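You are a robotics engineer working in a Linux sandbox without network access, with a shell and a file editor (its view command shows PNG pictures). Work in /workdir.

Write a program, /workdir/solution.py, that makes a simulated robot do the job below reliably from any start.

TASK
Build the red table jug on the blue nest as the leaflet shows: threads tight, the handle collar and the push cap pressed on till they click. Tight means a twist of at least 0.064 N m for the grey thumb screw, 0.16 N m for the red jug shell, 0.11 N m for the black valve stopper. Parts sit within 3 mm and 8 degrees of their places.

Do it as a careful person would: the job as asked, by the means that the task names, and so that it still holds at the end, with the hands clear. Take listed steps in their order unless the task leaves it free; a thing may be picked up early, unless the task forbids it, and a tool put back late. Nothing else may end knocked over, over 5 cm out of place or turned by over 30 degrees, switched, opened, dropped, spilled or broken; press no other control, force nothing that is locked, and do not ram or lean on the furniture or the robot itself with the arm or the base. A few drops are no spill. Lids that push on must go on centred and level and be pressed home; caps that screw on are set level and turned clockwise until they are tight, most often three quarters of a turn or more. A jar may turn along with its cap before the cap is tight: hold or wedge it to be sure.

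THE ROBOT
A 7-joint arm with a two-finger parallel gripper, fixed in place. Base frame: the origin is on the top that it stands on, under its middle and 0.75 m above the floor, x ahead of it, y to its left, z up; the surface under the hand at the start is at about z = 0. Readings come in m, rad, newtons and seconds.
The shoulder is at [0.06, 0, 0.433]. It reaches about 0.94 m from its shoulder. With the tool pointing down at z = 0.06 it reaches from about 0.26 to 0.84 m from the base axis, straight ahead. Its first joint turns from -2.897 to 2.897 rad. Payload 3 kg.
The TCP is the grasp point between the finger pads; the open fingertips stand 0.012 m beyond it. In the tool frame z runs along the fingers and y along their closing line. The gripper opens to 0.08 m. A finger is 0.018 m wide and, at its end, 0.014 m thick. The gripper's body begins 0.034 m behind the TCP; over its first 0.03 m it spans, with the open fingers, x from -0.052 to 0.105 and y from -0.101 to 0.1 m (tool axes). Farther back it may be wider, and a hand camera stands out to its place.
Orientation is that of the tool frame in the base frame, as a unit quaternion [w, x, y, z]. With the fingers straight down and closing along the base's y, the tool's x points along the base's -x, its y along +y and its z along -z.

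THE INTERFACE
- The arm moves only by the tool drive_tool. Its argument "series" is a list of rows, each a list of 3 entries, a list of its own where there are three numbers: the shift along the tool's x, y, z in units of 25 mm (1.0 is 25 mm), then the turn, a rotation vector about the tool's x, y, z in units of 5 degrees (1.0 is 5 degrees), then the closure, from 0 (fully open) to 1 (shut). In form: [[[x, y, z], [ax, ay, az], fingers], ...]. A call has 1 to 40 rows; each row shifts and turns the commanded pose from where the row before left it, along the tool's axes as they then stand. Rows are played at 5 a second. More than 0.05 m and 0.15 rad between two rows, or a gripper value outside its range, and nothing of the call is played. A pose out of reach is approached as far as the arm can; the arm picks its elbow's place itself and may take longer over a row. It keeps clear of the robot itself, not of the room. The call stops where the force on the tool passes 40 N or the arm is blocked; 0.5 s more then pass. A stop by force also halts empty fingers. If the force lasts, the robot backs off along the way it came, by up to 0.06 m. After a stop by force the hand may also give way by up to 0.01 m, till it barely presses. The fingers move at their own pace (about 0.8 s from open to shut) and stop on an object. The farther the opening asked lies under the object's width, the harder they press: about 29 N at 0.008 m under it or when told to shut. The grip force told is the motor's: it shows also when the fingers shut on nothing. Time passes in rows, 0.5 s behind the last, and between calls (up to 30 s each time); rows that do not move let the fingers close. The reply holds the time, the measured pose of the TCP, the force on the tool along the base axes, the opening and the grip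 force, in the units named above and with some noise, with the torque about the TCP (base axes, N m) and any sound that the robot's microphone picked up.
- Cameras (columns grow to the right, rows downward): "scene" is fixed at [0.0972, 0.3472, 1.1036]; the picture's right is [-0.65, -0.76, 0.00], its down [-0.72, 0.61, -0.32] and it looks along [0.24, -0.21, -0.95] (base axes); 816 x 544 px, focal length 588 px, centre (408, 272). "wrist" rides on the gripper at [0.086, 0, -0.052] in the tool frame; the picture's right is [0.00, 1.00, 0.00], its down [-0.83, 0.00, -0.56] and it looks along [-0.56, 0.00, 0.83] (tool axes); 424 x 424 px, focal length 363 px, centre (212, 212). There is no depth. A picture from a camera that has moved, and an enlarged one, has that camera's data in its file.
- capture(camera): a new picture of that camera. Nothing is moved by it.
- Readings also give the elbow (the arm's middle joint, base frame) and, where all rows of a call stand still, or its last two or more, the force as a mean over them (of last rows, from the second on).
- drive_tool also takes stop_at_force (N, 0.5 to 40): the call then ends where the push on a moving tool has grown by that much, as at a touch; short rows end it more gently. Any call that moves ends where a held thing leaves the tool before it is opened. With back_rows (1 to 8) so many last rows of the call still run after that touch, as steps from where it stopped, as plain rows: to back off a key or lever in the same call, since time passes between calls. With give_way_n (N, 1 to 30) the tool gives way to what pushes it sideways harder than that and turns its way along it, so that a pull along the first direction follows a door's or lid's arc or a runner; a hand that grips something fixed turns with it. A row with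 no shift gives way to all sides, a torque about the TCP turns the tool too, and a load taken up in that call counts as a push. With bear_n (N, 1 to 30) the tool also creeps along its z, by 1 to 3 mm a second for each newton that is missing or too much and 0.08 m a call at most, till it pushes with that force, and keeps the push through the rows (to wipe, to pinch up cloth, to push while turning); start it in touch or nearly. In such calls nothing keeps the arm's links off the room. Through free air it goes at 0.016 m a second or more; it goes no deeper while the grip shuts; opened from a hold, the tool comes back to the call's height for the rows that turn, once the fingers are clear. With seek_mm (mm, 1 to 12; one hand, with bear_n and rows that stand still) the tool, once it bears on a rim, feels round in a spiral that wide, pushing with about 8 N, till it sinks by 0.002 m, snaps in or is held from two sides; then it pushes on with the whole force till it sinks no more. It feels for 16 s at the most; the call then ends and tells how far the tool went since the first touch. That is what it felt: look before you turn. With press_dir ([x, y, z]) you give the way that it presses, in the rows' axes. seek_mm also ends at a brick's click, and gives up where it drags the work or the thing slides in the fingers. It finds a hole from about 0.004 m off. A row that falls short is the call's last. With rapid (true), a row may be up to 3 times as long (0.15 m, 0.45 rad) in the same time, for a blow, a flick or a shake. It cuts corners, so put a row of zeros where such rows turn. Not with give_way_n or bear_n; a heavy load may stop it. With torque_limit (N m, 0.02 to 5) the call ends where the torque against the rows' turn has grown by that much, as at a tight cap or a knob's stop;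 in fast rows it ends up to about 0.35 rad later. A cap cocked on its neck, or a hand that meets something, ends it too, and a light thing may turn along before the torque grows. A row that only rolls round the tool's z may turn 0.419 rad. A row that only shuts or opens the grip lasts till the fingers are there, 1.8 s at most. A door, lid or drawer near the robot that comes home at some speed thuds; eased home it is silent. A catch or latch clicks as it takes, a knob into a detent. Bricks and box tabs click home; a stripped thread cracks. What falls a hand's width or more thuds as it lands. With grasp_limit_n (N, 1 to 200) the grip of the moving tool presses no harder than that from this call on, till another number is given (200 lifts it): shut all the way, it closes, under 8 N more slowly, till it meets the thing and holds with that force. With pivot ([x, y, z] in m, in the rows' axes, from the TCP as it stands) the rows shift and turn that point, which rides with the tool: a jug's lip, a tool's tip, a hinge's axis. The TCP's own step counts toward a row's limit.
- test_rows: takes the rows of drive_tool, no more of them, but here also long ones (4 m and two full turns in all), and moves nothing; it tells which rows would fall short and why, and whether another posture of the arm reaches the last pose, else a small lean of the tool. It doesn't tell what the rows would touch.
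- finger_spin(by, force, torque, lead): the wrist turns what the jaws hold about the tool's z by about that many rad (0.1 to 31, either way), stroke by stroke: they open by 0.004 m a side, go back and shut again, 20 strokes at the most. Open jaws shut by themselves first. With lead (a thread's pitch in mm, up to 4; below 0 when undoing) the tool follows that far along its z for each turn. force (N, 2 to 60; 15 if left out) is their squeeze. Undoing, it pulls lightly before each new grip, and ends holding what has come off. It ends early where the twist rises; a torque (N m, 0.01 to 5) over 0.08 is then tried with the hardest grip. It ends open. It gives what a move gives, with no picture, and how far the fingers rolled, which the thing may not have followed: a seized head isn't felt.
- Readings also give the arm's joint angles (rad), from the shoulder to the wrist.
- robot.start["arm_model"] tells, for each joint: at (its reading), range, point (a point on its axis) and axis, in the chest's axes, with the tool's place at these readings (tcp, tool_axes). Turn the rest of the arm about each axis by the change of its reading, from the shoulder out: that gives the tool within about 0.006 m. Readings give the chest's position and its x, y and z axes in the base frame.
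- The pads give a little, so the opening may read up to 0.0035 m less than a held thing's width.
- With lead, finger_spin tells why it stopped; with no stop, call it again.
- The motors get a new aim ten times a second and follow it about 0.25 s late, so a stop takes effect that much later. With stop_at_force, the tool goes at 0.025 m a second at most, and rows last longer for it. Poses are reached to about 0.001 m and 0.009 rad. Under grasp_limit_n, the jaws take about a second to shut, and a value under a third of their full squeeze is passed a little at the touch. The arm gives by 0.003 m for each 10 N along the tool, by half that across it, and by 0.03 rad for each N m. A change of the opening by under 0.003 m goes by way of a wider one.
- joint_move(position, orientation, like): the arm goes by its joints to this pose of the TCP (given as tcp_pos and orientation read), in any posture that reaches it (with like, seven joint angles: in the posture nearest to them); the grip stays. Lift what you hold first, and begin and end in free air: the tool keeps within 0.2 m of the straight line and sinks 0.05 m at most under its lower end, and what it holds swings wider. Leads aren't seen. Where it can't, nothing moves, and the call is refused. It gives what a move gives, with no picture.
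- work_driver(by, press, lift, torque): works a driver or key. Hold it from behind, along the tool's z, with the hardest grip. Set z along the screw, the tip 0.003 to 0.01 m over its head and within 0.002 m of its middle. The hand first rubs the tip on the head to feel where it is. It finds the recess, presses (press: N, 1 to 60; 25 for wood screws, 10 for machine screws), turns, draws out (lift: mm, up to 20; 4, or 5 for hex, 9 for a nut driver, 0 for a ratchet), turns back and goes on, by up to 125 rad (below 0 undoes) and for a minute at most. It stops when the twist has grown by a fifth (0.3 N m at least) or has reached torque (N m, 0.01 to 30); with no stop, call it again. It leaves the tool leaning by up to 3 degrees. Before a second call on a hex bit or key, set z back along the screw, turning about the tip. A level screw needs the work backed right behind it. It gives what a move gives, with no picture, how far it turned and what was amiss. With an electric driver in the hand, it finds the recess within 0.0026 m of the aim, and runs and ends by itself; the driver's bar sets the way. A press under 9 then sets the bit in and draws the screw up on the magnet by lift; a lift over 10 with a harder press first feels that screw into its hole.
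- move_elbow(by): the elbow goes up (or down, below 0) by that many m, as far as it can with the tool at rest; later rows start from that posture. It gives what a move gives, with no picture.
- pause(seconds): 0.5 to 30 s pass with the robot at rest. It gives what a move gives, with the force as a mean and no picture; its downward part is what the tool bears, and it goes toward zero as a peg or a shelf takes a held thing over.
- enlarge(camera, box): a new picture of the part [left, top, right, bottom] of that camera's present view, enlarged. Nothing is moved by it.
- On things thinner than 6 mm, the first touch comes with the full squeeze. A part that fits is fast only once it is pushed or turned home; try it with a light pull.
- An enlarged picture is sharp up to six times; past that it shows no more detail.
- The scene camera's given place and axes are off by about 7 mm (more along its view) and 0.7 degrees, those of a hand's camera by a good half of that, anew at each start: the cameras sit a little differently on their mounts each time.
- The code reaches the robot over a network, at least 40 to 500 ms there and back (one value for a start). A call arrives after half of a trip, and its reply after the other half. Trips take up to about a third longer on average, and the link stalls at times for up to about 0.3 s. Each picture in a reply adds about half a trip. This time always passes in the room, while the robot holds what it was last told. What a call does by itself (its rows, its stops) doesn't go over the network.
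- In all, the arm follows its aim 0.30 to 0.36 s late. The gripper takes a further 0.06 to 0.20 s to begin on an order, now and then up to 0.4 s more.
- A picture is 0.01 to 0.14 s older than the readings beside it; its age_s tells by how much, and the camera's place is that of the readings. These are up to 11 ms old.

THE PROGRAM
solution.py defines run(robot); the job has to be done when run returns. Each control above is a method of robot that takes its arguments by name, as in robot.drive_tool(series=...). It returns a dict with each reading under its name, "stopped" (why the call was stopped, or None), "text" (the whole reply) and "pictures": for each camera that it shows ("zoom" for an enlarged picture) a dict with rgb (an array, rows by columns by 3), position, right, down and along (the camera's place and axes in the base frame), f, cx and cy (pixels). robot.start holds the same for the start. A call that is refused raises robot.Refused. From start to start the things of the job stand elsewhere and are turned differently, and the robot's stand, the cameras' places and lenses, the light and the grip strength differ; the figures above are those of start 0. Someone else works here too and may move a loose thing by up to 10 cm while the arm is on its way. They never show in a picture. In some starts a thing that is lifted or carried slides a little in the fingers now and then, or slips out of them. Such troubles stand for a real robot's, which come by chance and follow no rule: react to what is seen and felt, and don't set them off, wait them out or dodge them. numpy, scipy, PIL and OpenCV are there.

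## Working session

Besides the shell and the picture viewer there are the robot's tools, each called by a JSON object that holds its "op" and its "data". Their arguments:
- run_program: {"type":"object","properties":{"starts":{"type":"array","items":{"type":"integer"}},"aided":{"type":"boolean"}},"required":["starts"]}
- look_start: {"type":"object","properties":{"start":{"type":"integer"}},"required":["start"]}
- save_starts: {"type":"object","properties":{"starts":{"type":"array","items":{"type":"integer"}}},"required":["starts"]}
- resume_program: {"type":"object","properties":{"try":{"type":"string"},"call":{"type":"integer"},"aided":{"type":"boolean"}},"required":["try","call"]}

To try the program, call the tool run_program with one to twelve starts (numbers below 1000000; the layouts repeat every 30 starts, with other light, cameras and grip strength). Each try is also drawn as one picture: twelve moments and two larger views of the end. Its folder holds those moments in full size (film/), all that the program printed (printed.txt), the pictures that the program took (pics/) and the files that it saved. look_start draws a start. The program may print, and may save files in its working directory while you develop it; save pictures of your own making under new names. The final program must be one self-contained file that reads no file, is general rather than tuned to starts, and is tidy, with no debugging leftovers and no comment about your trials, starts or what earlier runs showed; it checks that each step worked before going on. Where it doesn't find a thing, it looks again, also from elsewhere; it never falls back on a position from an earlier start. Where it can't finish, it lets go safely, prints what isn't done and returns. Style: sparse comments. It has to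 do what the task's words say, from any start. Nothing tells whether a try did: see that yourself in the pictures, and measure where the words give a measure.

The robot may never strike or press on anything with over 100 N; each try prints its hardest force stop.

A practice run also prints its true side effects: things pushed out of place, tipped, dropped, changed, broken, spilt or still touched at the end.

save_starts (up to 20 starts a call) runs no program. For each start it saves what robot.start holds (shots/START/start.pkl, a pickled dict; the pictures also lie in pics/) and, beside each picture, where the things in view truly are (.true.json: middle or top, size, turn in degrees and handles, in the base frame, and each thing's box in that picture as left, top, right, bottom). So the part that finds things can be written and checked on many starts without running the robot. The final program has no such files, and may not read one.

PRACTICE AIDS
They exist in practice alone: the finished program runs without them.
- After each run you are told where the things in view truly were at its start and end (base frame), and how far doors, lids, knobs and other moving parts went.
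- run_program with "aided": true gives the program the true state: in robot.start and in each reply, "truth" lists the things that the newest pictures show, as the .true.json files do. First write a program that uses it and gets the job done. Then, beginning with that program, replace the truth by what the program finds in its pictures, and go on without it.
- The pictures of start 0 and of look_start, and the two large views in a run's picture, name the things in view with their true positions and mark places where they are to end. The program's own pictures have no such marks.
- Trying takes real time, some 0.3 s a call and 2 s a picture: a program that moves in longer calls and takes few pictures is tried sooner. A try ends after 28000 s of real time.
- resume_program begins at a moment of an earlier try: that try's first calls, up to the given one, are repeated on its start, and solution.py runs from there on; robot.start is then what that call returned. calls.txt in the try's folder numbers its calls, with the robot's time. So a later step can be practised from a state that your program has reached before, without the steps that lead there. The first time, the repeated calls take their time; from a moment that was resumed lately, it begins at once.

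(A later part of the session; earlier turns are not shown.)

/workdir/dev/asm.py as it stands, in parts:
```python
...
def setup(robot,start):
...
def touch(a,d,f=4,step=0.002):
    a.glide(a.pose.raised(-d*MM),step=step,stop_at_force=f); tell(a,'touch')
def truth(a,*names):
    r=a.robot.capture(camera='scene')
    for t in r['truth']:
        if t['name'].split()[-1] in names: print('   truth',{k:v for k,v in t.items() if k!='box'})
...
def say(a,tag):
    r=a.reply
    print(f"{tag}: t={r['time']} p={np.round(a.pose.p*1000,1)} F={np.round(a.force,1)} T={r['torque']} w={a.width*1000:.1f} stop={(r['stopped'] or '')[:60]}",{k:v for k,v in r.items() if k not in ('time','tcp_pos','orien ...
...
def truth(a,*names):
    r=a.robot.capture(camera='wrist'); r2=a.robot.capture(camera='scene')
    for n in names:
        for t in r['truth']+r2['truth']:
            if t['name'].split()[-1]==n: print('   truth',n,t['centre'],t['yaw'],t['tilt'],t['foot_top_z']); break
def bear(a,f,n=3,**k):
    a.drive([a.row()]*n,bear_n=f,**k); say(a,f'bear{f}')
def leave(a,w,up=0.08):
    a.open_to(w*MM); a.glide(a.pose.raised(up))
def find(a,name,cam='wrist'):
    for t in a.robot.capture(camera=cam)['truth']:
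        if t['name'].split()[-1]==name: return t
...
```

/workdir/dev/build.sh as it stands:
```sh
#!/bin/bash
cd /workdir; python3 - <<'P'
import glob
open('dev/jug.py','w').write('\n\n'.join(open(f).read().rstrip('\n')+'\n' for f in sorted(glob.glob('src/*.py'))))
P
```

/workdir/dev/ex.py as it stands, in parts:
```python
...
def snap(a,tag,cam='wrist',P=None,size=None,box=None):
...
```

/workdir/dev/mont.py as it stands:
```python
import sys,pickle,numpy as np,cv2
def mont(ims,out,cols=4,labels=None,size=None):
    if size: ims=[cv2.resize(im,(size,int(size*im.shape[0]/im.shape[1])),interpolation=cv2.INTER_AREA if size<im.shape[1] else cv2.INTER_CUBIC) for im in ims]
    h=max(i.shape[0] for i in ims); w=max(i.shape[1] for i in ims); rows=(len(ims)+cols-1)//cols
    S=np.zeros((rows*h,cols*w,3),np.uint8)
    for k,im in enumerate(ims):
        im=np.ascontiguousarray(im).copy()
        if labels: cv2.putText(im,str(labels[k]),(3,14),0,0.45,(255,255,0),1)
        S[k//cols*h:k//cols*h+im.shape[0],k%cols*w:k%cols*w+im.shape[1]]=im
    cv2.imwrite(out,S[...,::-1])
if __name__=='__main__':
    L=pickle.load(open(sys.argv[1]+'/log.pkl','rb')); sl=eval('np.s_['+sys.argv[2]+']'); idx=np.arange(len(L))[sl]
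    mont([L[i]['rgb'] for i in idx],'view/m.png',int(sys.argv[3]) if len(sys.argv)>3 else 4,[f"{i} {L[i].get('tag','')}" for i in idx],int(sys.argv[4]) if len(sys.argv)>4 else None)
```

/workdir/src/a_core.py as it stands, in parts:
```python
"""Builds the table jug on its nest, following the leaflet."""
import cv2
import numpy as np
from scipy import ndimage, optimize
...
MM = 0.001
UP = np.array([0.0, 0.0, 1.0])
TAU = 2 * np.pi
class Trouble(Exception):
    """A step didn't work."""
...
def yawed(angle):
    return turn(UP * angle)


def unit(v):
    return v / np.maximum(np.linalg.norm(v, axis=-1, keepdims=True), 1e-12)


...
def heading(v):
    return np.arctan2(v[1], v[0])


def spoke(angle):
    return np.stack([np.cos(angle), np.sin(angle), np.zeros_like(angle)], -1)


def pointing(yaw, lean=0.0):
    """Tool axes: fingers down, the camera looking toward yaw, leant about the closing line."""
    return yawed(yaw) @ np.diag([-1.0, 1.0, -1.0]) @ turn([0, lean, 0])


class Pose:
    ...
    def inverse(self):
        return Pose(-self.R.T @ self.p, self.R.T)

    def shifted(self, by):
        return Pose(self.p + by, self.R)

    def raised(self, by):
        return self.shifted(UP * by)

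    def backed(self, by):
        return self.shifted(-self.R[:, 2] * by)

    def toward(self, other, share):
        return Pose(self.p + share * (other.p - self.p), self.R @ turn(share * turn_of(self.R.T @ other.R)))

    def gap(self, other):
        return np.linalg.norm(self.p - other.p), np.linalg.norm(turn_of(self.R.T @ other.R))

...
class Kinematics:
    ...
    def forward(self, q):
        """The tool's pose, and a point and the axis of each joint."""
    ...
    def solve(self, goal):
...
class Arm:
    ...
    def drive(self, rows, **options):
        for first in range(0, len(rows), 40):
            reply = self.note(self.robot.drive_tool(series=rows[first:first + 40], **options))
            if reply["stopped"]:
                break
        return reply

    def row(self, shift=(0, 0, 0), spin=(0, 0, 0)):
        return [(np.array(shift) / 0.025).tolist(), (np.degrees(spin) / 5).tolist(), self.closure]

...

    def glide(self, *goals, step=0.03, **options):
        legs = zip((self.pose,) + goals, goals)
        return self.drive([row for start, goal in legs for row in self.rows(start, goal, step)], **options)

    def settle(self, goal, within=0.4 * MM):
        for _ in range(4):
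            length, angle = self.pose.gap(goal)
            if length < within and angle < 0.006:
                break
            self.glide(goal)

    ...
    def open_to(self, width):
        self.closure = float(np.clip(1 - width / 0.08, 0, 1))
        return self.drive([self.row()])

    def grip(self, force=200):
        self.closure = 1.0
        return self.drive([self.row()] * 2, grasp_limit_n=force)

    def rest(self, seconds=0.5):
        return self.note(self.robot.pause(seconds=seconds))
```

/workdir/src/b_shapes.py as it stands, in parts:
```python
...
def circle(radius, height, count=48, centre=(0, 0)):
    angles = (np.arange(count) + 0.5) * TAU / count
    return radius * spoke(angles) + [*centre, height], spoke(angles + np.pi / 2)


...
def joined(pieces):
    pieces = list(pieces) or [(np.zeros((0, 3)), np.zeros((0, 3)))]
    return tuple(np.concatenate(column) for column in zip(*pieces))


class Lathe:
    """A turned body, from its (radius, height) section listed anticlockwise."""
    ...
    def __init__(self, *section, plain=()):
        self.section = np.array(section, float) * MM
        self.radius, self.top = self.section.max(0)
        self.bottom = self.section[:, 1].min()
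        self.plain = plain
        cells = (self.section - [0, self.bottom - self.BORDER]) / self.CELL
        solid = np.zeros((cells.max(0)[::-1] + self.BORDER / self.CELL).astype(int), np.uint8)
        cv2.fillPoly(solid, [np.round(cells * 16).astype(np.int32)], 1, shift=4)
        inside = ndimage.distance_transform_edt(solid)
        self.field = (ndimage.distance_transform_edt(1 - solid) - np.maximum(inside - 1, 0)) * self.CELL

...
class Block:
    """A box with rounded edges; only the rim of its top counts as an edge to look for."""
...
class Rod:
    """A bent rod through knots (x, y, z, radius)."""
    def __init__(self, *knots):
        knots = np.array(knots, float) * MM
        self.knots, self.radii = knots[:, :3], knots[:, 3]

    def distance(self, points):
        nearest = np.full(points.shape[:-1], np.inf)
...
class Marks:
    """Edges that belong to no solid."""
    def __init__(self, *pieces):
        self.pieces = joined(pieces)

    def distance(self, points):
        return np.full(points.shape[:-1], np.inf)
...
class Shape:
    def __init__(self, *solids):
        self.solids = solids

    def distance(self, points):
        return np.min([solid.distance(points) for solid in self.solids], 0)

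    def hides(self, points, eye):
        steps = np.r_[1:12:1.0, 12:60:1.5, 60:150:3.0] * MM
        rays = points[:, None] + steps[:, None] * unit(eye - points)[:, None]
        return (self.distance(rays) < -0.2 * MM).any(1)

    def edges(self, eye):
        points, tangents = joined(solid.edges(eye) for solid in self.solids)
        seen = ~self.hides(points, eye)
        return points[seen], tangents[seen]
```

View /workdir/view/m.png

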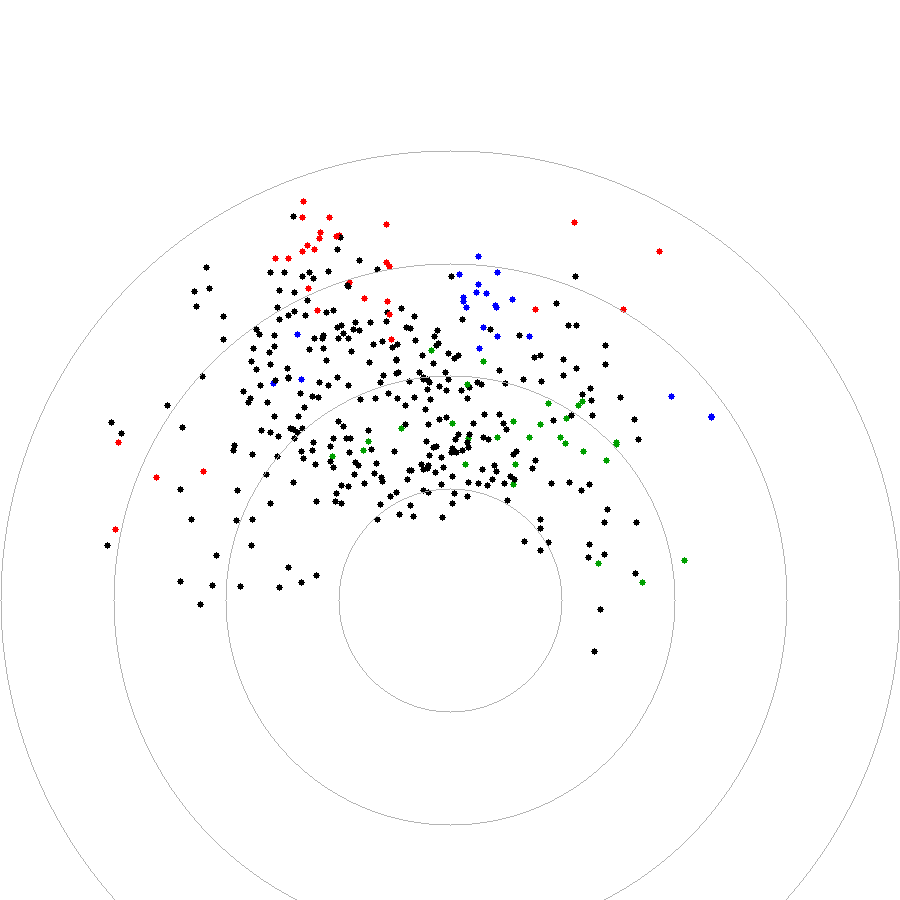

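```bash
cd /workdir; python - <<'E'
import re
s=open('src/b_shapes.py').read()
s=s.replace('''        self.plain = plain
''','''        self.plain = plain
        self.low, self.high = np.array([[-self.radius, -self.radius, self.bottom], [self.radius, self.radius, self.top]])
''')
s=s.replace('''        self.knots, self.radii = knots[:, :3], knots[:, 3]
''','''        self.knots, self.radii = knots[:, :3], knots[:, 3]
        self.low, self.high = (self.knots - knots[:, 3:]).min(0), (self.knots + knots[:, 3:]).max(0)
''')
s=s.replace('''        self.pieces = joined(pieces)
''','''        self.pieces = joined(pieces)
        self.low, self.high = self.pieces[0].min(0), self.pieces[0].max(0)
''')
s=s.replace('''        self.solids = solids

''','''        self.solids = solids
        self.low, self.high = np.min([s.low for s in solids], 0), np.max([s.high for s in solids], 0)
        self.middle, self.span = (self.low + self.high) / 2, np.linalg.norm(self.high - self.low) / 2

    @cached_property
    def skin(self):
        """Points spread over the surface."""
        points = np.random.default_rng(0).uniform(self.low, self.high, (1200, 3))
        step = 0.5 * MM * np.eye(3)
        for _ in range(3):
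            slope = unit(self.distance(points[:, None] + step) - self.distance(points[:, None] - step))
            points -= slope * self.distance(points)[:, None]
        points = points[np.abs(self.distance(points)) < 0.3 * MM]
        chosen, gaps = [0], np.full(len(points), np.inf)
        while len(chosen) < 160:
            gaps = np.minimum(gaps, np.linalg.norm(points - points[chosen[-1]], axis=1))
            chosen.append(gaps.argmax())
        return points[chosen]

''')
open('src/b_shapes.py','w').write(s)
s=open('src/a_core.py').read()
s=s.replace('import cv2\n','from functools import cached_property\n\nimport cv2\n',1)
open('src/a_core.py','w').write(s)
E
cat > src/d_parts.py <<'E'
# ---------------------------------------------------------------- the jug and the bench (mm)

class Part:
    """seat: height of its foot in the jug. grip: (height, width) of the hold. entry: how far it slides in."""

    def __init__(self, name, colour, seat, entry, grip, *solids):
        self.name, self.colour, self.shape = name, colour, Shape(*solids)
        self.seat, self.entry = seat * MM, entry * MM
        self.grip, self.width = np.array(grip) * MM


FOOT = Part("jug foot", "black", 12, 6, (24, 31),
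            Lathe((0, 0), (43, 0), (46, 12), (46, 16), (44, 16), (44, 25), (43, 26.4), (41, 26.4), (41, 3), (15.5, 3),
                  (15.5, 24), (10.4, 24), (10.4, 12), (0, 12)),
            Block((-16.5, -16.5, 0), (16.5, 16.5, 10)))
SCREW = Part("thumb screw", "grey", 25.3, 11, (25, 31),
             Lathe((0, 0), (8.6, 0), (8.6, 9.5), (15.9, 9.5), (15.9, 20.5), (5, 20.5), (5, 24), (4, 25), (0, 25)))
CUSHION = Part("cushion", "brown", 45.8, 5, (19, 57),
               Lathe((5.6, 0), (28.5, 0), (28.5, 19.4), (26.1, 19.4), (26.1, 6), (5.6, 6)))
LINER = Part("glass liner", "grey", 51.5, 14, (108, 37),
             Lathe((0, 0), (25.8, 0), (25.8, 11), (34, 30), (35.5, 50), (34.5, 70), (28, 84), (18.5, 92), (18.5, 112.2),
                   (14.4, 112.2), (14.4, 80), (0, 80)))
GASKET = Part("neck gasket", "white", 155.5, 8.5, (15, 44),
              Lathe((19, 0), (22.1, 0), (22.1, 9.6), (21.1, 10.6), (14.4, 10.6), (14.4, 8), (19, 8)))
SHELL = Part("jug shell", "red", 28.3, 138, (138, 51),
             Lathe((44.5, 0), (46, 0), (48.5, 25), (48.3, 50), (45.5, 80), (40.7, 102), (31.1, 121.6), (25.6, 121.6),
                   (25.6, 142.7), (14.5, 142.7), (14.5, 138), (23, 138), (23, 119), (38, 100), (44.5, 50)))
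RING = Part("trim ring", "gold", 150, 21, (14.5, 59), Lathe((26.4, 0), (29.5, 0), (29.5, 9), (26.4, 9)))
STRAINER = Part("tea strainer", "grey", 135.6, 36, (49, 36.4),
                Lathe((0, 0), (13, 0), (13, 35.4), (18.2, 35.4), (18.2, 45.2), (16.8, 45.2), (16.8, 37.4), (12, 37.4),
                      (12, 2), (0, 2)))
COLLAR = Part("handle collar", "black", 159, 22, (26, 59),
              Lathe((27, 0), (29.5, 0), (29.5, 34.8), (18.8, 34.8), (18.8, 14.6), (27, 14.6), plain=(5,)),
              Rod((-28, 0, 22.7, 5.7), (-45, 0, 29.5, 5.7), (-67, 0, 19, 5.7), (-76, 0, -6.4, 5.7), (-76, 0, -42, 5.7),
                  (-71, 0, -68.5, 5.7)),
              Rod((29, 5.5, 31, 5.5), (49.4, 2, 34.8, 1.7)), Rod((29, -5.5, 31, 5.5), (49.4, -2, 34.8, 1.7)))
STOPPER = Part("valve stopper", "black", 184, 10, (25, 48.4),
               Lathe((4.5, 0), (16.6, 0), (16.6, 10.2), (24.2, 10.2), (24.2, 22.3), (9.6, 22.3), (9.6, 28), (7.7, 28),
                     (7.7, 22), (4.5, 22)))
PIN = Part("valve pin", "yellow", 188, 24, (36, 14),
           Lathe((0, 0), (4, 0), (4, 18.2), (7, 18.2), (7, 29.3), (6, 30.3), (0, 30.3)))
CAP = Part("push cap", "red", 207, 12, (18, 28.8), Lathe((0, 0), (14.4, 0), (14.4, 16.3), (12.9, 17.8), (0, 17.8)))
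PARTS = FOOT, SCREW, CUSHION, LINER, GASKET, SHELL, RING, STRAINER, COLLAR, STOPPER, PIN, CAP

BOLTS = np.array([(x, y, 16.3) for x in (-53, 53) for y in (-53, 53)]) * MM
NEST = Shape(Block((-65, -65, 0), (65, 65, 12), 2), Block((-11, -11, 0), (11, 11, 18)),
             Marks(*[circle(4.85 * MM, z, 18, (x, y)) for x, y, z in BOLTS]))
POST = Shape(Lathe((0, 0), (25, 0), (25, 95), (0, 95)), Block((-42, -42, 0), (42, 42, 8)))
STAND = Shape(Block((-190, -130, 0), (145, 220, 100)), Rod((50, 0, 100, 100), (60, 0, 430, 90)))
E
cat > src/e_plan.py <<'E'
# ---------------------------------------------------------------- room and paths

def crust(low, high, spacing=15):
    """Points on the faces of a box."""
    axes = [np.linspace(a, b, int(np.ceil((b - a) / spacing)) + 1) for a, b in zip(low, high)]
    points = np.stack(np.meshgrid(*axes), -1).reshape(-1, 3)
    return points[((points == low) | (points == high)).any(1)] * MM


PALM = np.vstack([crust((-22, -103, -115), (22, 103, -37)), crust((-53, -17, -88), (-29, 17, -48)),
                  crust((76, -14, -88), (111, 14, -52)), crust((28, -10, -108), (90, 10, -88)),
                  crust((-45, -45, -160), (45, 45, -115), 30), crust((-20, -92, -160), (20, -45, -120), 25)])
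FINGER = np.vstack([crust((-9, 0, -9), (9, 14.5, 12), 7), crust((-10, 2, -22), (10, 20, -14), 10),
                    crust((-10, 2, -37), (10, 26, -30), 12)])
FAR = 40 * MM


def fingers(width):
    one = FINGER + [0, width / 2, 0]
    return np.vstack([one, one * [1, -1, 1]])


def hand(width):
    return np.vstack([fingers(width), PALM])


def spread(poses, points):
    """The points as each of the poses places them."""
    return np.array([pose @ points for pose in poses])


class Room:
    """Where things are, as far as known."""

    def __init__(self):
        self.things = {"stand": (STAND, Pose())}
        self.floor = 0.0

    def distance(self, points, skip=(), far=FAR):
        nearest = np.full(points.shape[:-1], far)
        for name, (shape, pose) in self.things.items():
            if name not in skip:
                local = (points - pose.p) @ pose.R
                close = ((local > shape.low - far) & (local < shape.high + far)).all(-1)
                if close.any():
                    nearest[close] = np.minimum(nearest[close], shape.distance(local[close]))
        return nearest

    def clearance(self, points, skip=()):
        return np.minimum(self.distance(points, skip), points[..., 2] - self.floor).min(-1)


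class Mover:
    """Moves the hand, with what it holds, through the room."""

    def __init__(self, arm, room):
        self.arm, self.room, self.kinematics = arm, room, arm.kinematics
        self.load = np.zeros((0, 3))

    def outline(self):
        return np.vstack([hand(self.arm.width), self.load])

    def forearm_clearance(self, joints):
        elbow, wrist, _, flange = self.kinematics.forward(joints)[1][3:]
        points = np.vstack([np.linspace(elbow, wrist, 7), flange])
        return (self.room.distance(points, ("stand",), 0.12) - 0.075).min()

    def posture(self, goal):
        joints = self.kinematics.solve(goal)
        return joints if joints is not None and self.forearm_clearance(joints) > 0 else None

    def above(self, pose, height):
        """The pose lifted to a height, drawn in or out as far as the arm needs."""
        outward = spoke(heading(pose.p - self.kinematics.points[0]))
        for shift in (0, -0.02, 0.04, -0.05, 0.08, -0.1, -0.16):
            lifted = pose.raised(max(height - pose.p[2], 0)).shifted(shift * outward)
            joints = self.kinematics.solve(lifted)
            if joints is not None:
                return lifted, joints
        return None

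    def sweep(self, start, goal):
        """The poses on the way by the joints from one (pose, joints) to another, and the forearm's clearance."""
        count = int(np.abs(goal[1] - start[1]).max() / 0.04) + 2
        joints = np.linspace(start[1], goal[1], count)
        poses = [start[0]] + [self.kinematics.forward(q)[0] for q in joints[1:-1]] + [goal[0]]
        return poses, min(self.forearm_clearance(q) for q in joints[::3])

    def route(self, goal, margin=18 * MM):
        """Legs that lead to the goal, no higher than they need be."""
        start, outline = self.arm.pose, self.outline()
        ends = self.room.clearance(spread([start, goal], outline)).min()
        best = None
        for height in np.r_[0, np.arange(min(start.p[2], goal.p[2]) + 0.03, 0.6, 0.035)]:
            first, last = self.above(start, height), self.above(goal, height)
            if first is None or last is None:
                continue
            across, forearm = self.sweep(first, last)
            legs = [line(start, first[0]), across, line(last[0], goal)]
            slack = min(self.room.clearance(spread(across, outline)).min() - margin, forearm,
                        self.room.clearance(spread(legs[0] + legs[2], outline)).min() - min(ends - 1.5 * MM, 5 * MM))
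            if best is None or slack > best[0] + 2 * MM:
                best = slack, legs
            if slack >= 0:
                return legs
        if best is None or best[0] < -margin:
            raise Trouble("no free way")
        return best[1]

    def travel(self, goal):
        arm, rows = self.arm, []
        for leg in self.route(goal):
            if max(leg[0].gap(leg[-1])) > 1e-4:
                rows += [arm.row()] * bool(rows) + arm.rows_along(leg)
        if rows and arm.drive(rows)["stopped"]:
            raise Trouble("stopped on the way: " + arm.reply["stopped"])


def line(start, goal):
    return [start.toward(goal, share) for share in np.linspace(0, 1, int(start.gap(goal)[0] / 0.012) + 2)]
E
python - <<'E'
s=open('/workdir/src/a_core.py').read()
s=s.replace('''    def glide(self''','''    def rows_along(self, poses):
        rows, last = [], poses[0]
        for pose, following in zip(poses[1:], poses[2:] + [None]):
            if following is None or np.any(np.array(last.gap(following)) > (0.048, 0.14)):
                rows, last = rows + self.rows(last, pose, 0.048), pose
        return rows

    def glide(self''')
open('/workdir/src/a_core.py','w').write(s)
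E
dev/build.sh
cat >> dev/asm.py <<'E'
BY={p.name.split()[-1]:p for p in PARTS}
def true_pose(t):
    n=t['name'].split()[-1]; y=np.radians(t['yaw']); c=np.array(t['centre'],float)
    if n=='collar': return Pose([c[0],c[1],t['foot_top_z'][1]-0.038]+0.0155*spoke(y),yawed(y))
    return Pose([c[0],c[1],t['foot_top_z'][0]],yawed(y))
def true_room(T,N,by):
    room=Room(); B=Pose(N,yawed(by))
    room.things['nest']=(NEST,B); room.things['post']=(POST,B@Pose([.27,.175,0]))
    room.things['walls']=(Shape(Block((-700,443,0),(1000,500,1000)),Block((-700,-400,0),(-572,500,1000))),B)
    L=T['leaflet']; LP=Pose([*L['centre'][:2],0],yawed(np.radians(L['yaw'])))
    room.things['leaflet']=(Shape(*[Block((-210,-96+152*k/8,0),(210,96,265*(k+1)/8)) for k in range(8)]),LP)
    for n,p in BY.items():
        if n in T: room.things[p]=(p.shape,true_pose(T[n]))
    return room
def plan_grasp(m,part,pose,opening):
    C=[(abs(l)*0.02,Pose([0,0,part.grip],pointing(y,l))) for l in (0,.2,-.2,.4,-.4,.6,-.6) for y in np.arange(36)*TAU/36]
    H=hand(opening); out=[]
    for c,g in C:
        G=pose@g; cl=m.room.distance(spread([G,G.backed(.03),G.backed(.06)],H),skip=(part,)).min()
        out.append((min(cl,.015)-c,cl,g))
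    for s,cl,g in sorted(out,key=lambda x:-x[0]):
        if m.posture(pose@g) is not None and m.posture((pose@g).backed(.06)) is not None: print('grasp',part.name,cl,heading(-g.R[:,0]),np.pi-g.tilt); return g
def get(m,name,w):
    a=m.arm; part=BY[name]
    for k in range(3):
        pose=m.room.things[part][1]; g=plan_grasp(m,part,pose,w*MM); G=pose@g
        a.open_to(w*MM); m.travel(G.backed(0.06)); t=find(a,name); P=true_pose(t); m.room.things[part]=(part.shape,P)
        if P.gap(pose)[0]<0.002: break
        print('moved'); a.rest(2); m.room.things[part]=(part.shape,true_pose(find(a,name) or find(a,name,'scene')))
    a.glide(G.backed(.005)); a.settle(G); a.grip(); say(a,'grip '+name)
    g=pose.inverse()@a.pose; del m.room.things[part]; m.load=g.inverse()@part.shape.skin
    a.glide(a.pose.raised(0.03)); return g
def bring(m,name,g,N,yaw,up=6):
    part=BY[name]; a=m.arm
    P=Pose(N+UP*(part.seat+part.entry+up*MM),yawed(yaw if name in('foot','collar') else yaw-heading(-g.R[:,0]))); G=P@g
    m.travel(G.raised(.01)); a.glide(G); a.settle(G); say(a,'over '+name); return G
def done(m,name,N,w,yaw=0):
    part=BY[name]; m.load=np.zeros((0,3)); leave(m.arm,w); m.room.things[part]=(part.shape,Pose(N+UP*part.seat,yawed(yaw))); truth(m.arm,name)
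    snap(m.arm,name+' on',P=N+UP*(part.seat+part.shape.high[2]-0.01),size=0.11)
E
cat > solution.py <<'E'
import sys; sys.path.insert(0,'/workdir/dev')
from asm import *
def run(robot):
    a,T=setup(robot,0); N=np.array([0.4425,0.0812,0]); by=np.radians(-135)
    room=true_room(T,N,by); m=Mover(a,room)
    for p in PARTS[:6]: room.things[p]=(p.shape,Pose(N+UP*p.seat))
    g=get(m,'ring',74); bring(m,'ring',g,N,0.5); touch(a,35); bear(a,5,8); done(m,'ring',N,74)
    g=get(m,'strainer',52); bring(m,'strainer',g,N,0.5); touch(a,50); bear(a,5,8); done(m,'strainer',N,52)
    part=COLLAR; pose=room.things[part][1]; g=Pose([0,0,.028],pointing(np.pi)); G=pose@g; print(m.posture(G))
    a.open_to(.078); m.travel(G.backed(.06)); a.glide(G); a.settle(G); a.grip(); say(a,'collar'); del room.things[part]; m.load=g.inverse()@part.shape.skin
    a.glide(a.pose.raised(.05)); bring(m,'collar',g,N,by); snap(a,'collar'); touch(a,40); truth(a,'collar')
    for f in (4,8,12,16,20,25,30): bear(a,f,6)
    print(a.reply['text']); done(m,'collar',N,78,by)
E
```

```text
(no output)
```

{"op": "resume_program", "data": {"try": "runs/017_start0", "call": 366, "aided": true}}

```text
start 0: the program ran to its end; ended at 542 s after 74 calls; force stops 0; side effects: none; picture: runs/018_start0/film.png
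truly, at the start (base frame, m): black jug foot middle [0.35, 0.304, 0.013], turned -129.0 degrees; brown rubber cushion middle [0.73, 0.269, 0.01], turned 9.0 degrees; wide glass liner middle [0.629, 0.079, 0.056], turned 28.0 degrees; white neck gasket middle [0.543, -0.019, 0.006], turned -49.0 degrees; gold trim ring middle [0.274, -0.005, 0.005], turned -158.0 degrees; steel tea strainer middle [0.41, -0.316, 0.023], turned -58.0 degrees; yellow valve pin middle [0.466, 0.007, 0.015], turned 8.0 degrees; grey thumb screw middle [0.581, 0.301, 0.013], turned 46.0 degrees; red jug shell middle [0.834, 0.141, 0.072], turned 133.0 degrees; black handle collar middle [0.362, -0.246, 0.063], turned 45.0 degrees; black valve stopper middle [0.258, -0.122, 0.014], turned -137.0 degrees; red push cap middle [0.331, -0.147, 0.009], turned 20.0 degrees; jug leaflet middle [0.667, -0.138, 0.133], turned -135.0 degrees
truly, at the end (base frame, m): black jug foot middle [0.437, 0.061, 0.029], turned -140.0 degrees; brown rubber cushion middle [0.772, 0.348, 0.01], turned 10.0 degrees; wide glass liner middle [0.435, 0.051, 0.11], turned 176.0 degrees; white neck gasket middle [0.433, 0.047, 0.163], turned 116.0 degrees; gold trim ring middle [0.437, 0.179, 0.011], turned 35.0 degrees; steel tea strainer middle [0.544, 0.361, 0.016], turned 149.0 degrees; yellow valve pin middle [0.466, 0.007, 0.015], turned 8.0 degrees; red jug shell middle [0.435, 0.054, 0.105], turned 61.0 degrees; black handle collar middle [0.529, 0.256, 0.054], turned 58.0 degrees; black valve stopper middle [0.258, -0.122, 0.014], turned -137.0 degrees; red push cap middle [0.331, -0.147, 0.009], turned 20.0 degrees; jug leaflet middle [0.667, -0.138, 0.133], turned -135.0 degrees
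stopped in row 3: the force on the tool changed by as much a {}
bear5: t=455.6 p=[442.1  80.7 190.4] F=[0.6 0.3 4.5] T=[-0.12, -0.09, 0.02] w=57.4 stop= {}
   truth ring [0.438, 0.18, 0.011] 37.0 166 [-0.003, 0.025]
grasp tea strainer 0.012570344813385231 2.617993877991494 0.20000000000000284
grip strainer: t=472.9 p=[ 409.8 -315.9   48.9] F=[-0.2 -0.   0.1] T=[0.0, -0.03, 0.0] w=35.0 stop= {}
over strainer: t=484.5 p=[443.   82.  226.4] F=[-0.3  2.5 14. ] T=[-0.08, -0.05, -0.01] w=35.1 stop= {}
touch: t=486.1 p=[441.2  82.2 221.4] F=[-0.9 -0.2 -0.2] T=[-0.05, -0.01, 0.01] w=35.5 stop=stopped in row 5: the force on the tool changed by as much a {}
bear5: t=488.5 p=[441.2  81.7 221. ] F=[ 0.1 -0.1  4.9] T=[-0.06, -0.01, -0.03] w=35.5 stop= {}
   truth strainer [0.498, 0.296, 0.023] 75.0 180 [0.0, 0.045]
[-0.644  0.39   0.     2.688  0.     0.064  1.712]
collar: t=507.0 p=[ 372.3 -234.1  109.3] F=[-0.1  0.1  0.1] T=[0.01, 0.01, 0.03] w=58.5 stop= {}
over collar: t=521.3 p=[442.6  81.3 215.9] F=[0.4 0.4 0.3] T=[0.0, 0.03, -0.05] w=58.5 stop= {}
touch: t=523.9 p=[443.7  81.1 204.8] F=[ 0.8 -0.2  1.6] T=[-0.03, -0.06, -0.01] w=58.5 stop=stopped in row 8: the force on the tool changed by as much a {}
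   truth collar [0.454, 0.092, 0.158] -134.0 1 [0.102, 0.215]
bear4: t=526.3 p=[443.2  81.  204.7] F=[ 0.5 -0.1  2.9] T=[-0.09, -0.07, 0.04] w=58.5 stop= {}
bear8: t=528.3 p=[443.7  81.6 204.4] F=[ 0.4 -0.5  6.9] T=[-0.2, -0.04, 0.0] w=58.5 stop= {}
bear12: t=530.2 p=[444.1  81.4 204.3] F=[-0.3 -0.3 10.7] T=[-0.23, 0.03, -0.02] w=58.5 stop= {}
bear16: t=532.2 p=[445.   81.6 203. ] F=[ 0.5 -0.5 14.7] T=[-0.39, -0.05, -0.03] w=58.5 stop= {}
bear20: t=534.2 p=[446.1  81.8 201.1] F=[ 1.3  0.6 17.1] T=[-0.46, -0.29, 0.04] w=58.9 stop= {}
bear25: t=536.1 p=[447.2  82.2 194.6] F=[ 2.8  1.1 18.9] T=[-0.39, -0.29, 0.1] w=59.0 stop= {}
bear30: t=538.1 p=[448.2  82.6 189.9] F=[ 4.1  0.6 24.7] T=[-0.48, -0.36, 0.13] w=60.1 stop= {}
time: 538.1
tcp_pos: [0.4482, 0.0826, 0.1899]
orientation: [0.008, -0.387, 0.922, -0.007]
wrist_force: [4.2, 0.9, 26.0]
mean force: [4.11, 0.55, 24.66]
torque: [-0.48, -0.36, 0.13]
grip_width: 0.0601
grasp_force: 29.0
joint angles: [0.475, 0.108, -0.248, 2.744, 0.051, 0.278, -0.614]
elbow: [0.169, 0.034, 0.7427]
joints allow a turn about the tool's z of: [3.491, -3.142]
chest position: [-0.0002, -0.0001, 0.4329]
chest axes: [[1.0, 0.0, 0.0004], [0.0, 1.0, 0.0001], [-0.0004, -0.0001, 1.0]]
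   truth collar [0.529, 0.256, 0.054] 58.0 180 [-0.002, 0.11]
```

```bash
cd /workdir; head -22 runs/018_start0/printed.txt | cut -c1-170; python dev/mont.py runs/018_start0 : 5; tail -1 runs/018_start0/calls.txt
```

```text
grasp trim ring 0.023730547288892484 1.3962634015954636 0.19999999999999973
grip ring: t=439.8 p=[273.4  -4.9  14.2] F=[-0.1  0.1  0.2] T=[0.05, -0.03, 0.02] w=58.0 stop= {}
over ring: t=451.9 p=[442.9  80.7 191.2] F=[0.3 1.5 1.6] T=[-0.07, -0.01, -0.04] w=57.6 stop= {}
touch: t=453.2 p=[442.2  81.1 190.7] F=[0.1 0.1 1.8] T=[-0.06, -0.05, 0.01] w=57.4 stop=stopped in row 3: the force on the tool changed by as much a {}
bear5: t=455.6 p=[442.1  80.7 190.4] F=[0.6 0.3 4.5] T=[-0.12, -0.09, 0.02] w=57.4 stop= {}
   truth ring [0.438, 0.18, 0.011] 37.0 166 [-0.003, 0.025]
grasp tea strainer 0.012570344813385231 2.617993877991494 0.20000000000000284
grip strainer: t=472.9 p=[ 409.8 -315.9   48.9] F=[-0.2 -0.   0.1] T=[0.0, -0.03, 0.0] w=35.0 stop= {}
over strainer: t=484.5 p=[443.   82.  226.4] F=[-0.3  2.5 14. ] T=[-0.08, -0.05, -0.01] w=35.1 stop= {}
touch: t=486.1 p=[441.2  82.2 221.4] F=[-0.9 -0.2 -0.2] T=[-0.05, -0.01, 0.01] w=35.5 stop=stopped in row 5: the force on the tool changed by as much a {}
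bear5: t=488.5 p=[441.2  81.7 221. ] F=[ 0.1 -0.1  4.9] T=[-0.06, -0.01, -0.03] w=35.5 stop= {}
   truth strainer [0.498, 0.296, 0.023] 75.0 180 [0.0, 0.045]
[-0.644  0.39   0.     2.688  0.     0.064  1.712]
collar: t=507.0 p=[ 372.3 -234.1  109.3] F=[-0.1  0.1  0.1] T=[0.01, 0.01, 0.03] w=58.5 stop= {}
over collar: t=521.3 p=[442.6  81.3 215.9] F=[0.4 0.4 0.3] T=[0.0, 0.03, -0.05] w=58.5 stop= {}
touch: t=523.9 p=[443.7  81.1 204.8] F=[ 0.8 -0.2  1.6] T=[-0.03, -0.06, -0.01] w=58.5 stop=stopped in row 8: the force on the tool changed by as much a {}
   truth collar [0.454, 0.092, 0.158] -134.0 1 [0.102, 0.215]
bear4: t=526.3 p=[443.2  81.  204.7] F=[ 0.5 -0.1  2.9] T=[-0.09, -0.07, 0.04] w=58.5 stop= {}
bear8: t=528.3 p=[443.7  81.6 204.4] F=[ 0.4 -0.5  6.9] T=[-0.2, -0.04, 0.0] w=58.5 stop= {}
bear12: t=530.2 p=[444.1  81.4 204.3] F=[-0.3 -0.3 10.7] T=[-0.23, 0.03, -0.02] w=58.5 stop= {}
bear16: t=532.2 p=[445.   81.6 203. ] F=[ 0.5 -0.5 14.7] T=[-0.39, -0.05, -0.03] w=58.5 stop= {}
bear20: t=534.2 p=[446.1  81.8 201.1] F=[ 1.3  0.6 17.1] T=[-0.46, -0.29, 0.04] w=58.9 stop= {}
440 542.2 s enlarge
```

View /workdir/view/m.png

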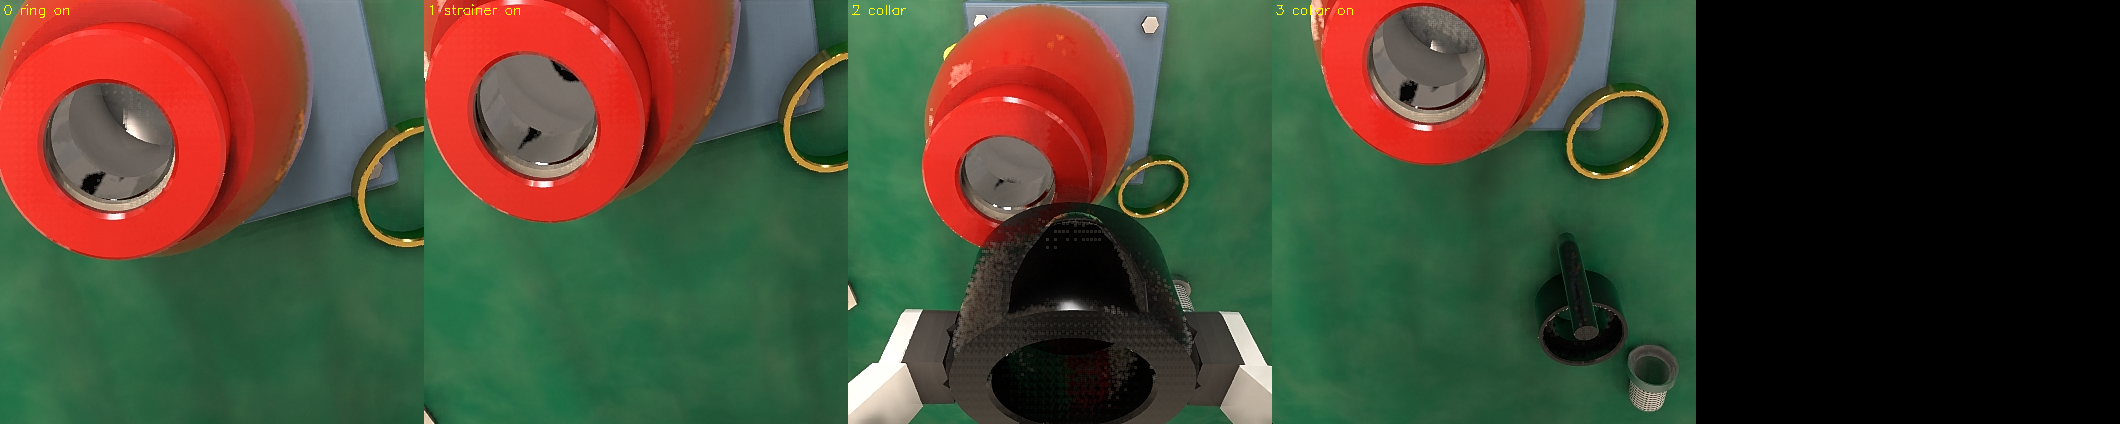

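View /workdir/runs/018_start0/film.png

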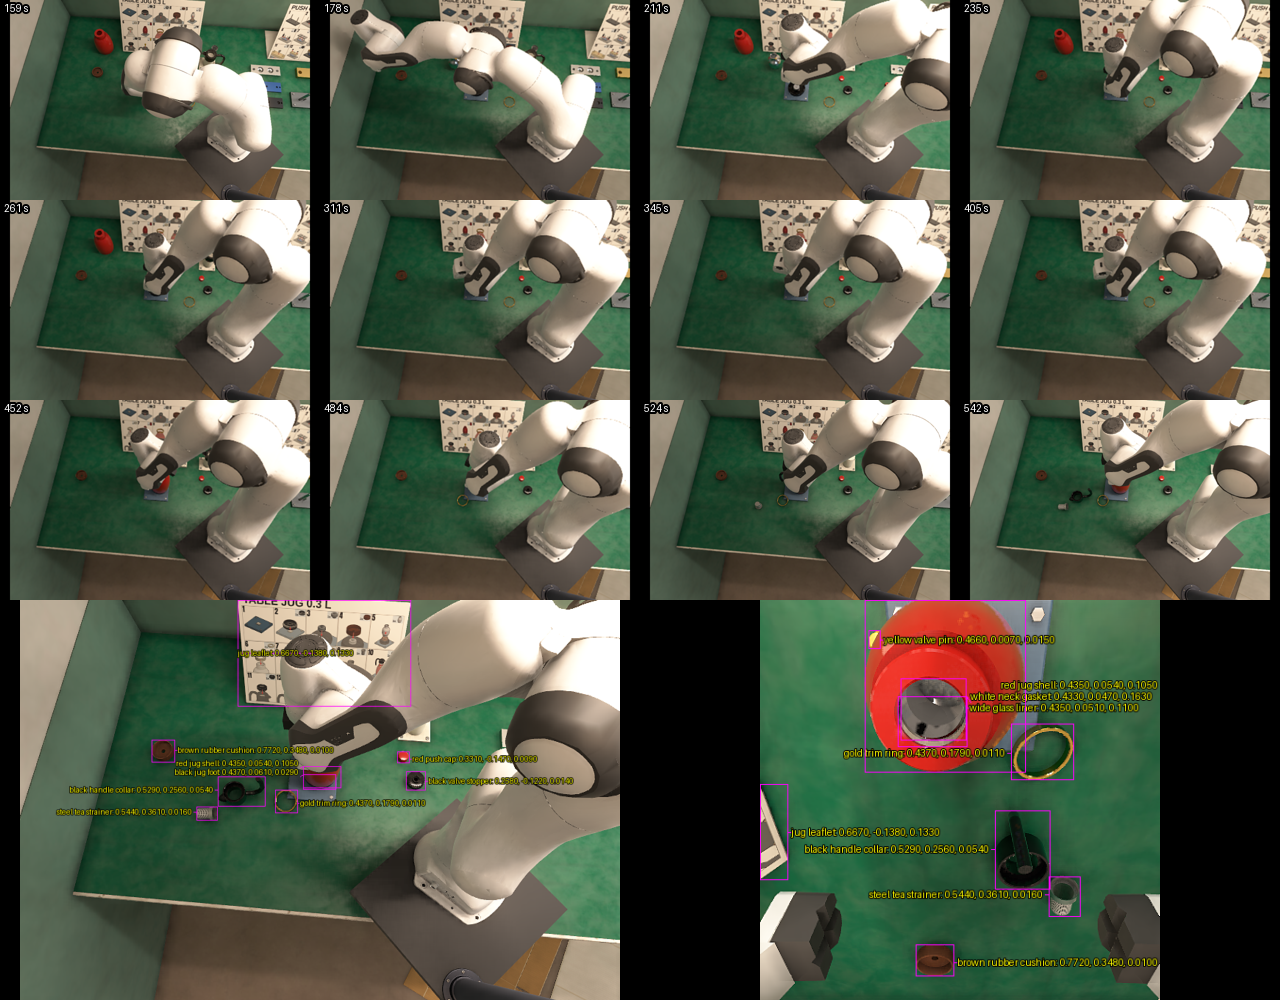

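```bash
cd /workdir; ls runs/018_start0/pics | head -20; ls runs/018_start0/film; sed -n 355,380p runs/018_start0/calls.txt | tr '\n' ';'; sed -n 355,366p runs/017_start0/calls.txt | tr '\n' ';'
```

```text
413_zoom.json
413_zoom.png
417_wrist.json
417_wrist.png
434_wrist.json
434_wrist.png
435_scene.json
435_scene.png
436_zoom.json
436_zoom.png
439_wrist.json
439_wrist.png
457_wrist.json
457_wrist.png
458_scene.json
458_scene.png
459_zoom.json
459_zoom.png
476_wrist.json
476_wrist.png
00_159s.png
01_178s.png
02_211s.png
03_235s.png
04_261s.png
05_311s.png
06_345s.png
07_405s.png
08_452s.png
09_484s.png
10_524s.png
11_542s.png
355 415.2 s drive_tool;356 416.4 s pause;357 416.5 s capture;358 417.7 s drive_tool;359 418.8 s pause;360 419.8 s drive_tool;361 420.9 s pause;362 422.7 s drive_tool;363 424.2 s drive_tool;364 424.3 s capture;365 424.6 s capture;366 424.8 s enlarge;367 428.8 s drive_tool;368 433.0 s drive_tool;369 433.1 s capture;370 434.4 s drive_tool;371 435.3 s drive_tool;372 436.3 s drive_tool;373 437.3 s drive_tool;374 438.2 s drive_tool;375 439.8 s drive_tool;376 440.9 s drive_tool;377 449.0 s drive_tool;378 450.0 s drive_tool;379 450.9 s drive_tool;380 451.9 s drive_tool;355 415.7 s drive_tool;356 416.9 s pause;357 417.0 s capture;358 418.1 s drive_tool;359 419.3 s pause;360 420.3 s drive_tool;361 421.4 s pause;362 422.6 s drive_tool;363 424.1 s drive_tool;364 424.2 s capture;365 424.4 s capture;366 424.7 s enlarge;
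```

```bash
cd /workdir
python - <<'E'
import pickle,numpy as np,sys
sys.path.insert(0,'dev'); from mont import mont
ims=[pickle.load(open(f'shots/{s}/start.pkl','rb'))['pictures']['scene']['rgb'] for s in range(30)]
mont(ims,'view/m.png',5,list(range(30)),400)
E
```

```text
(no output)
```

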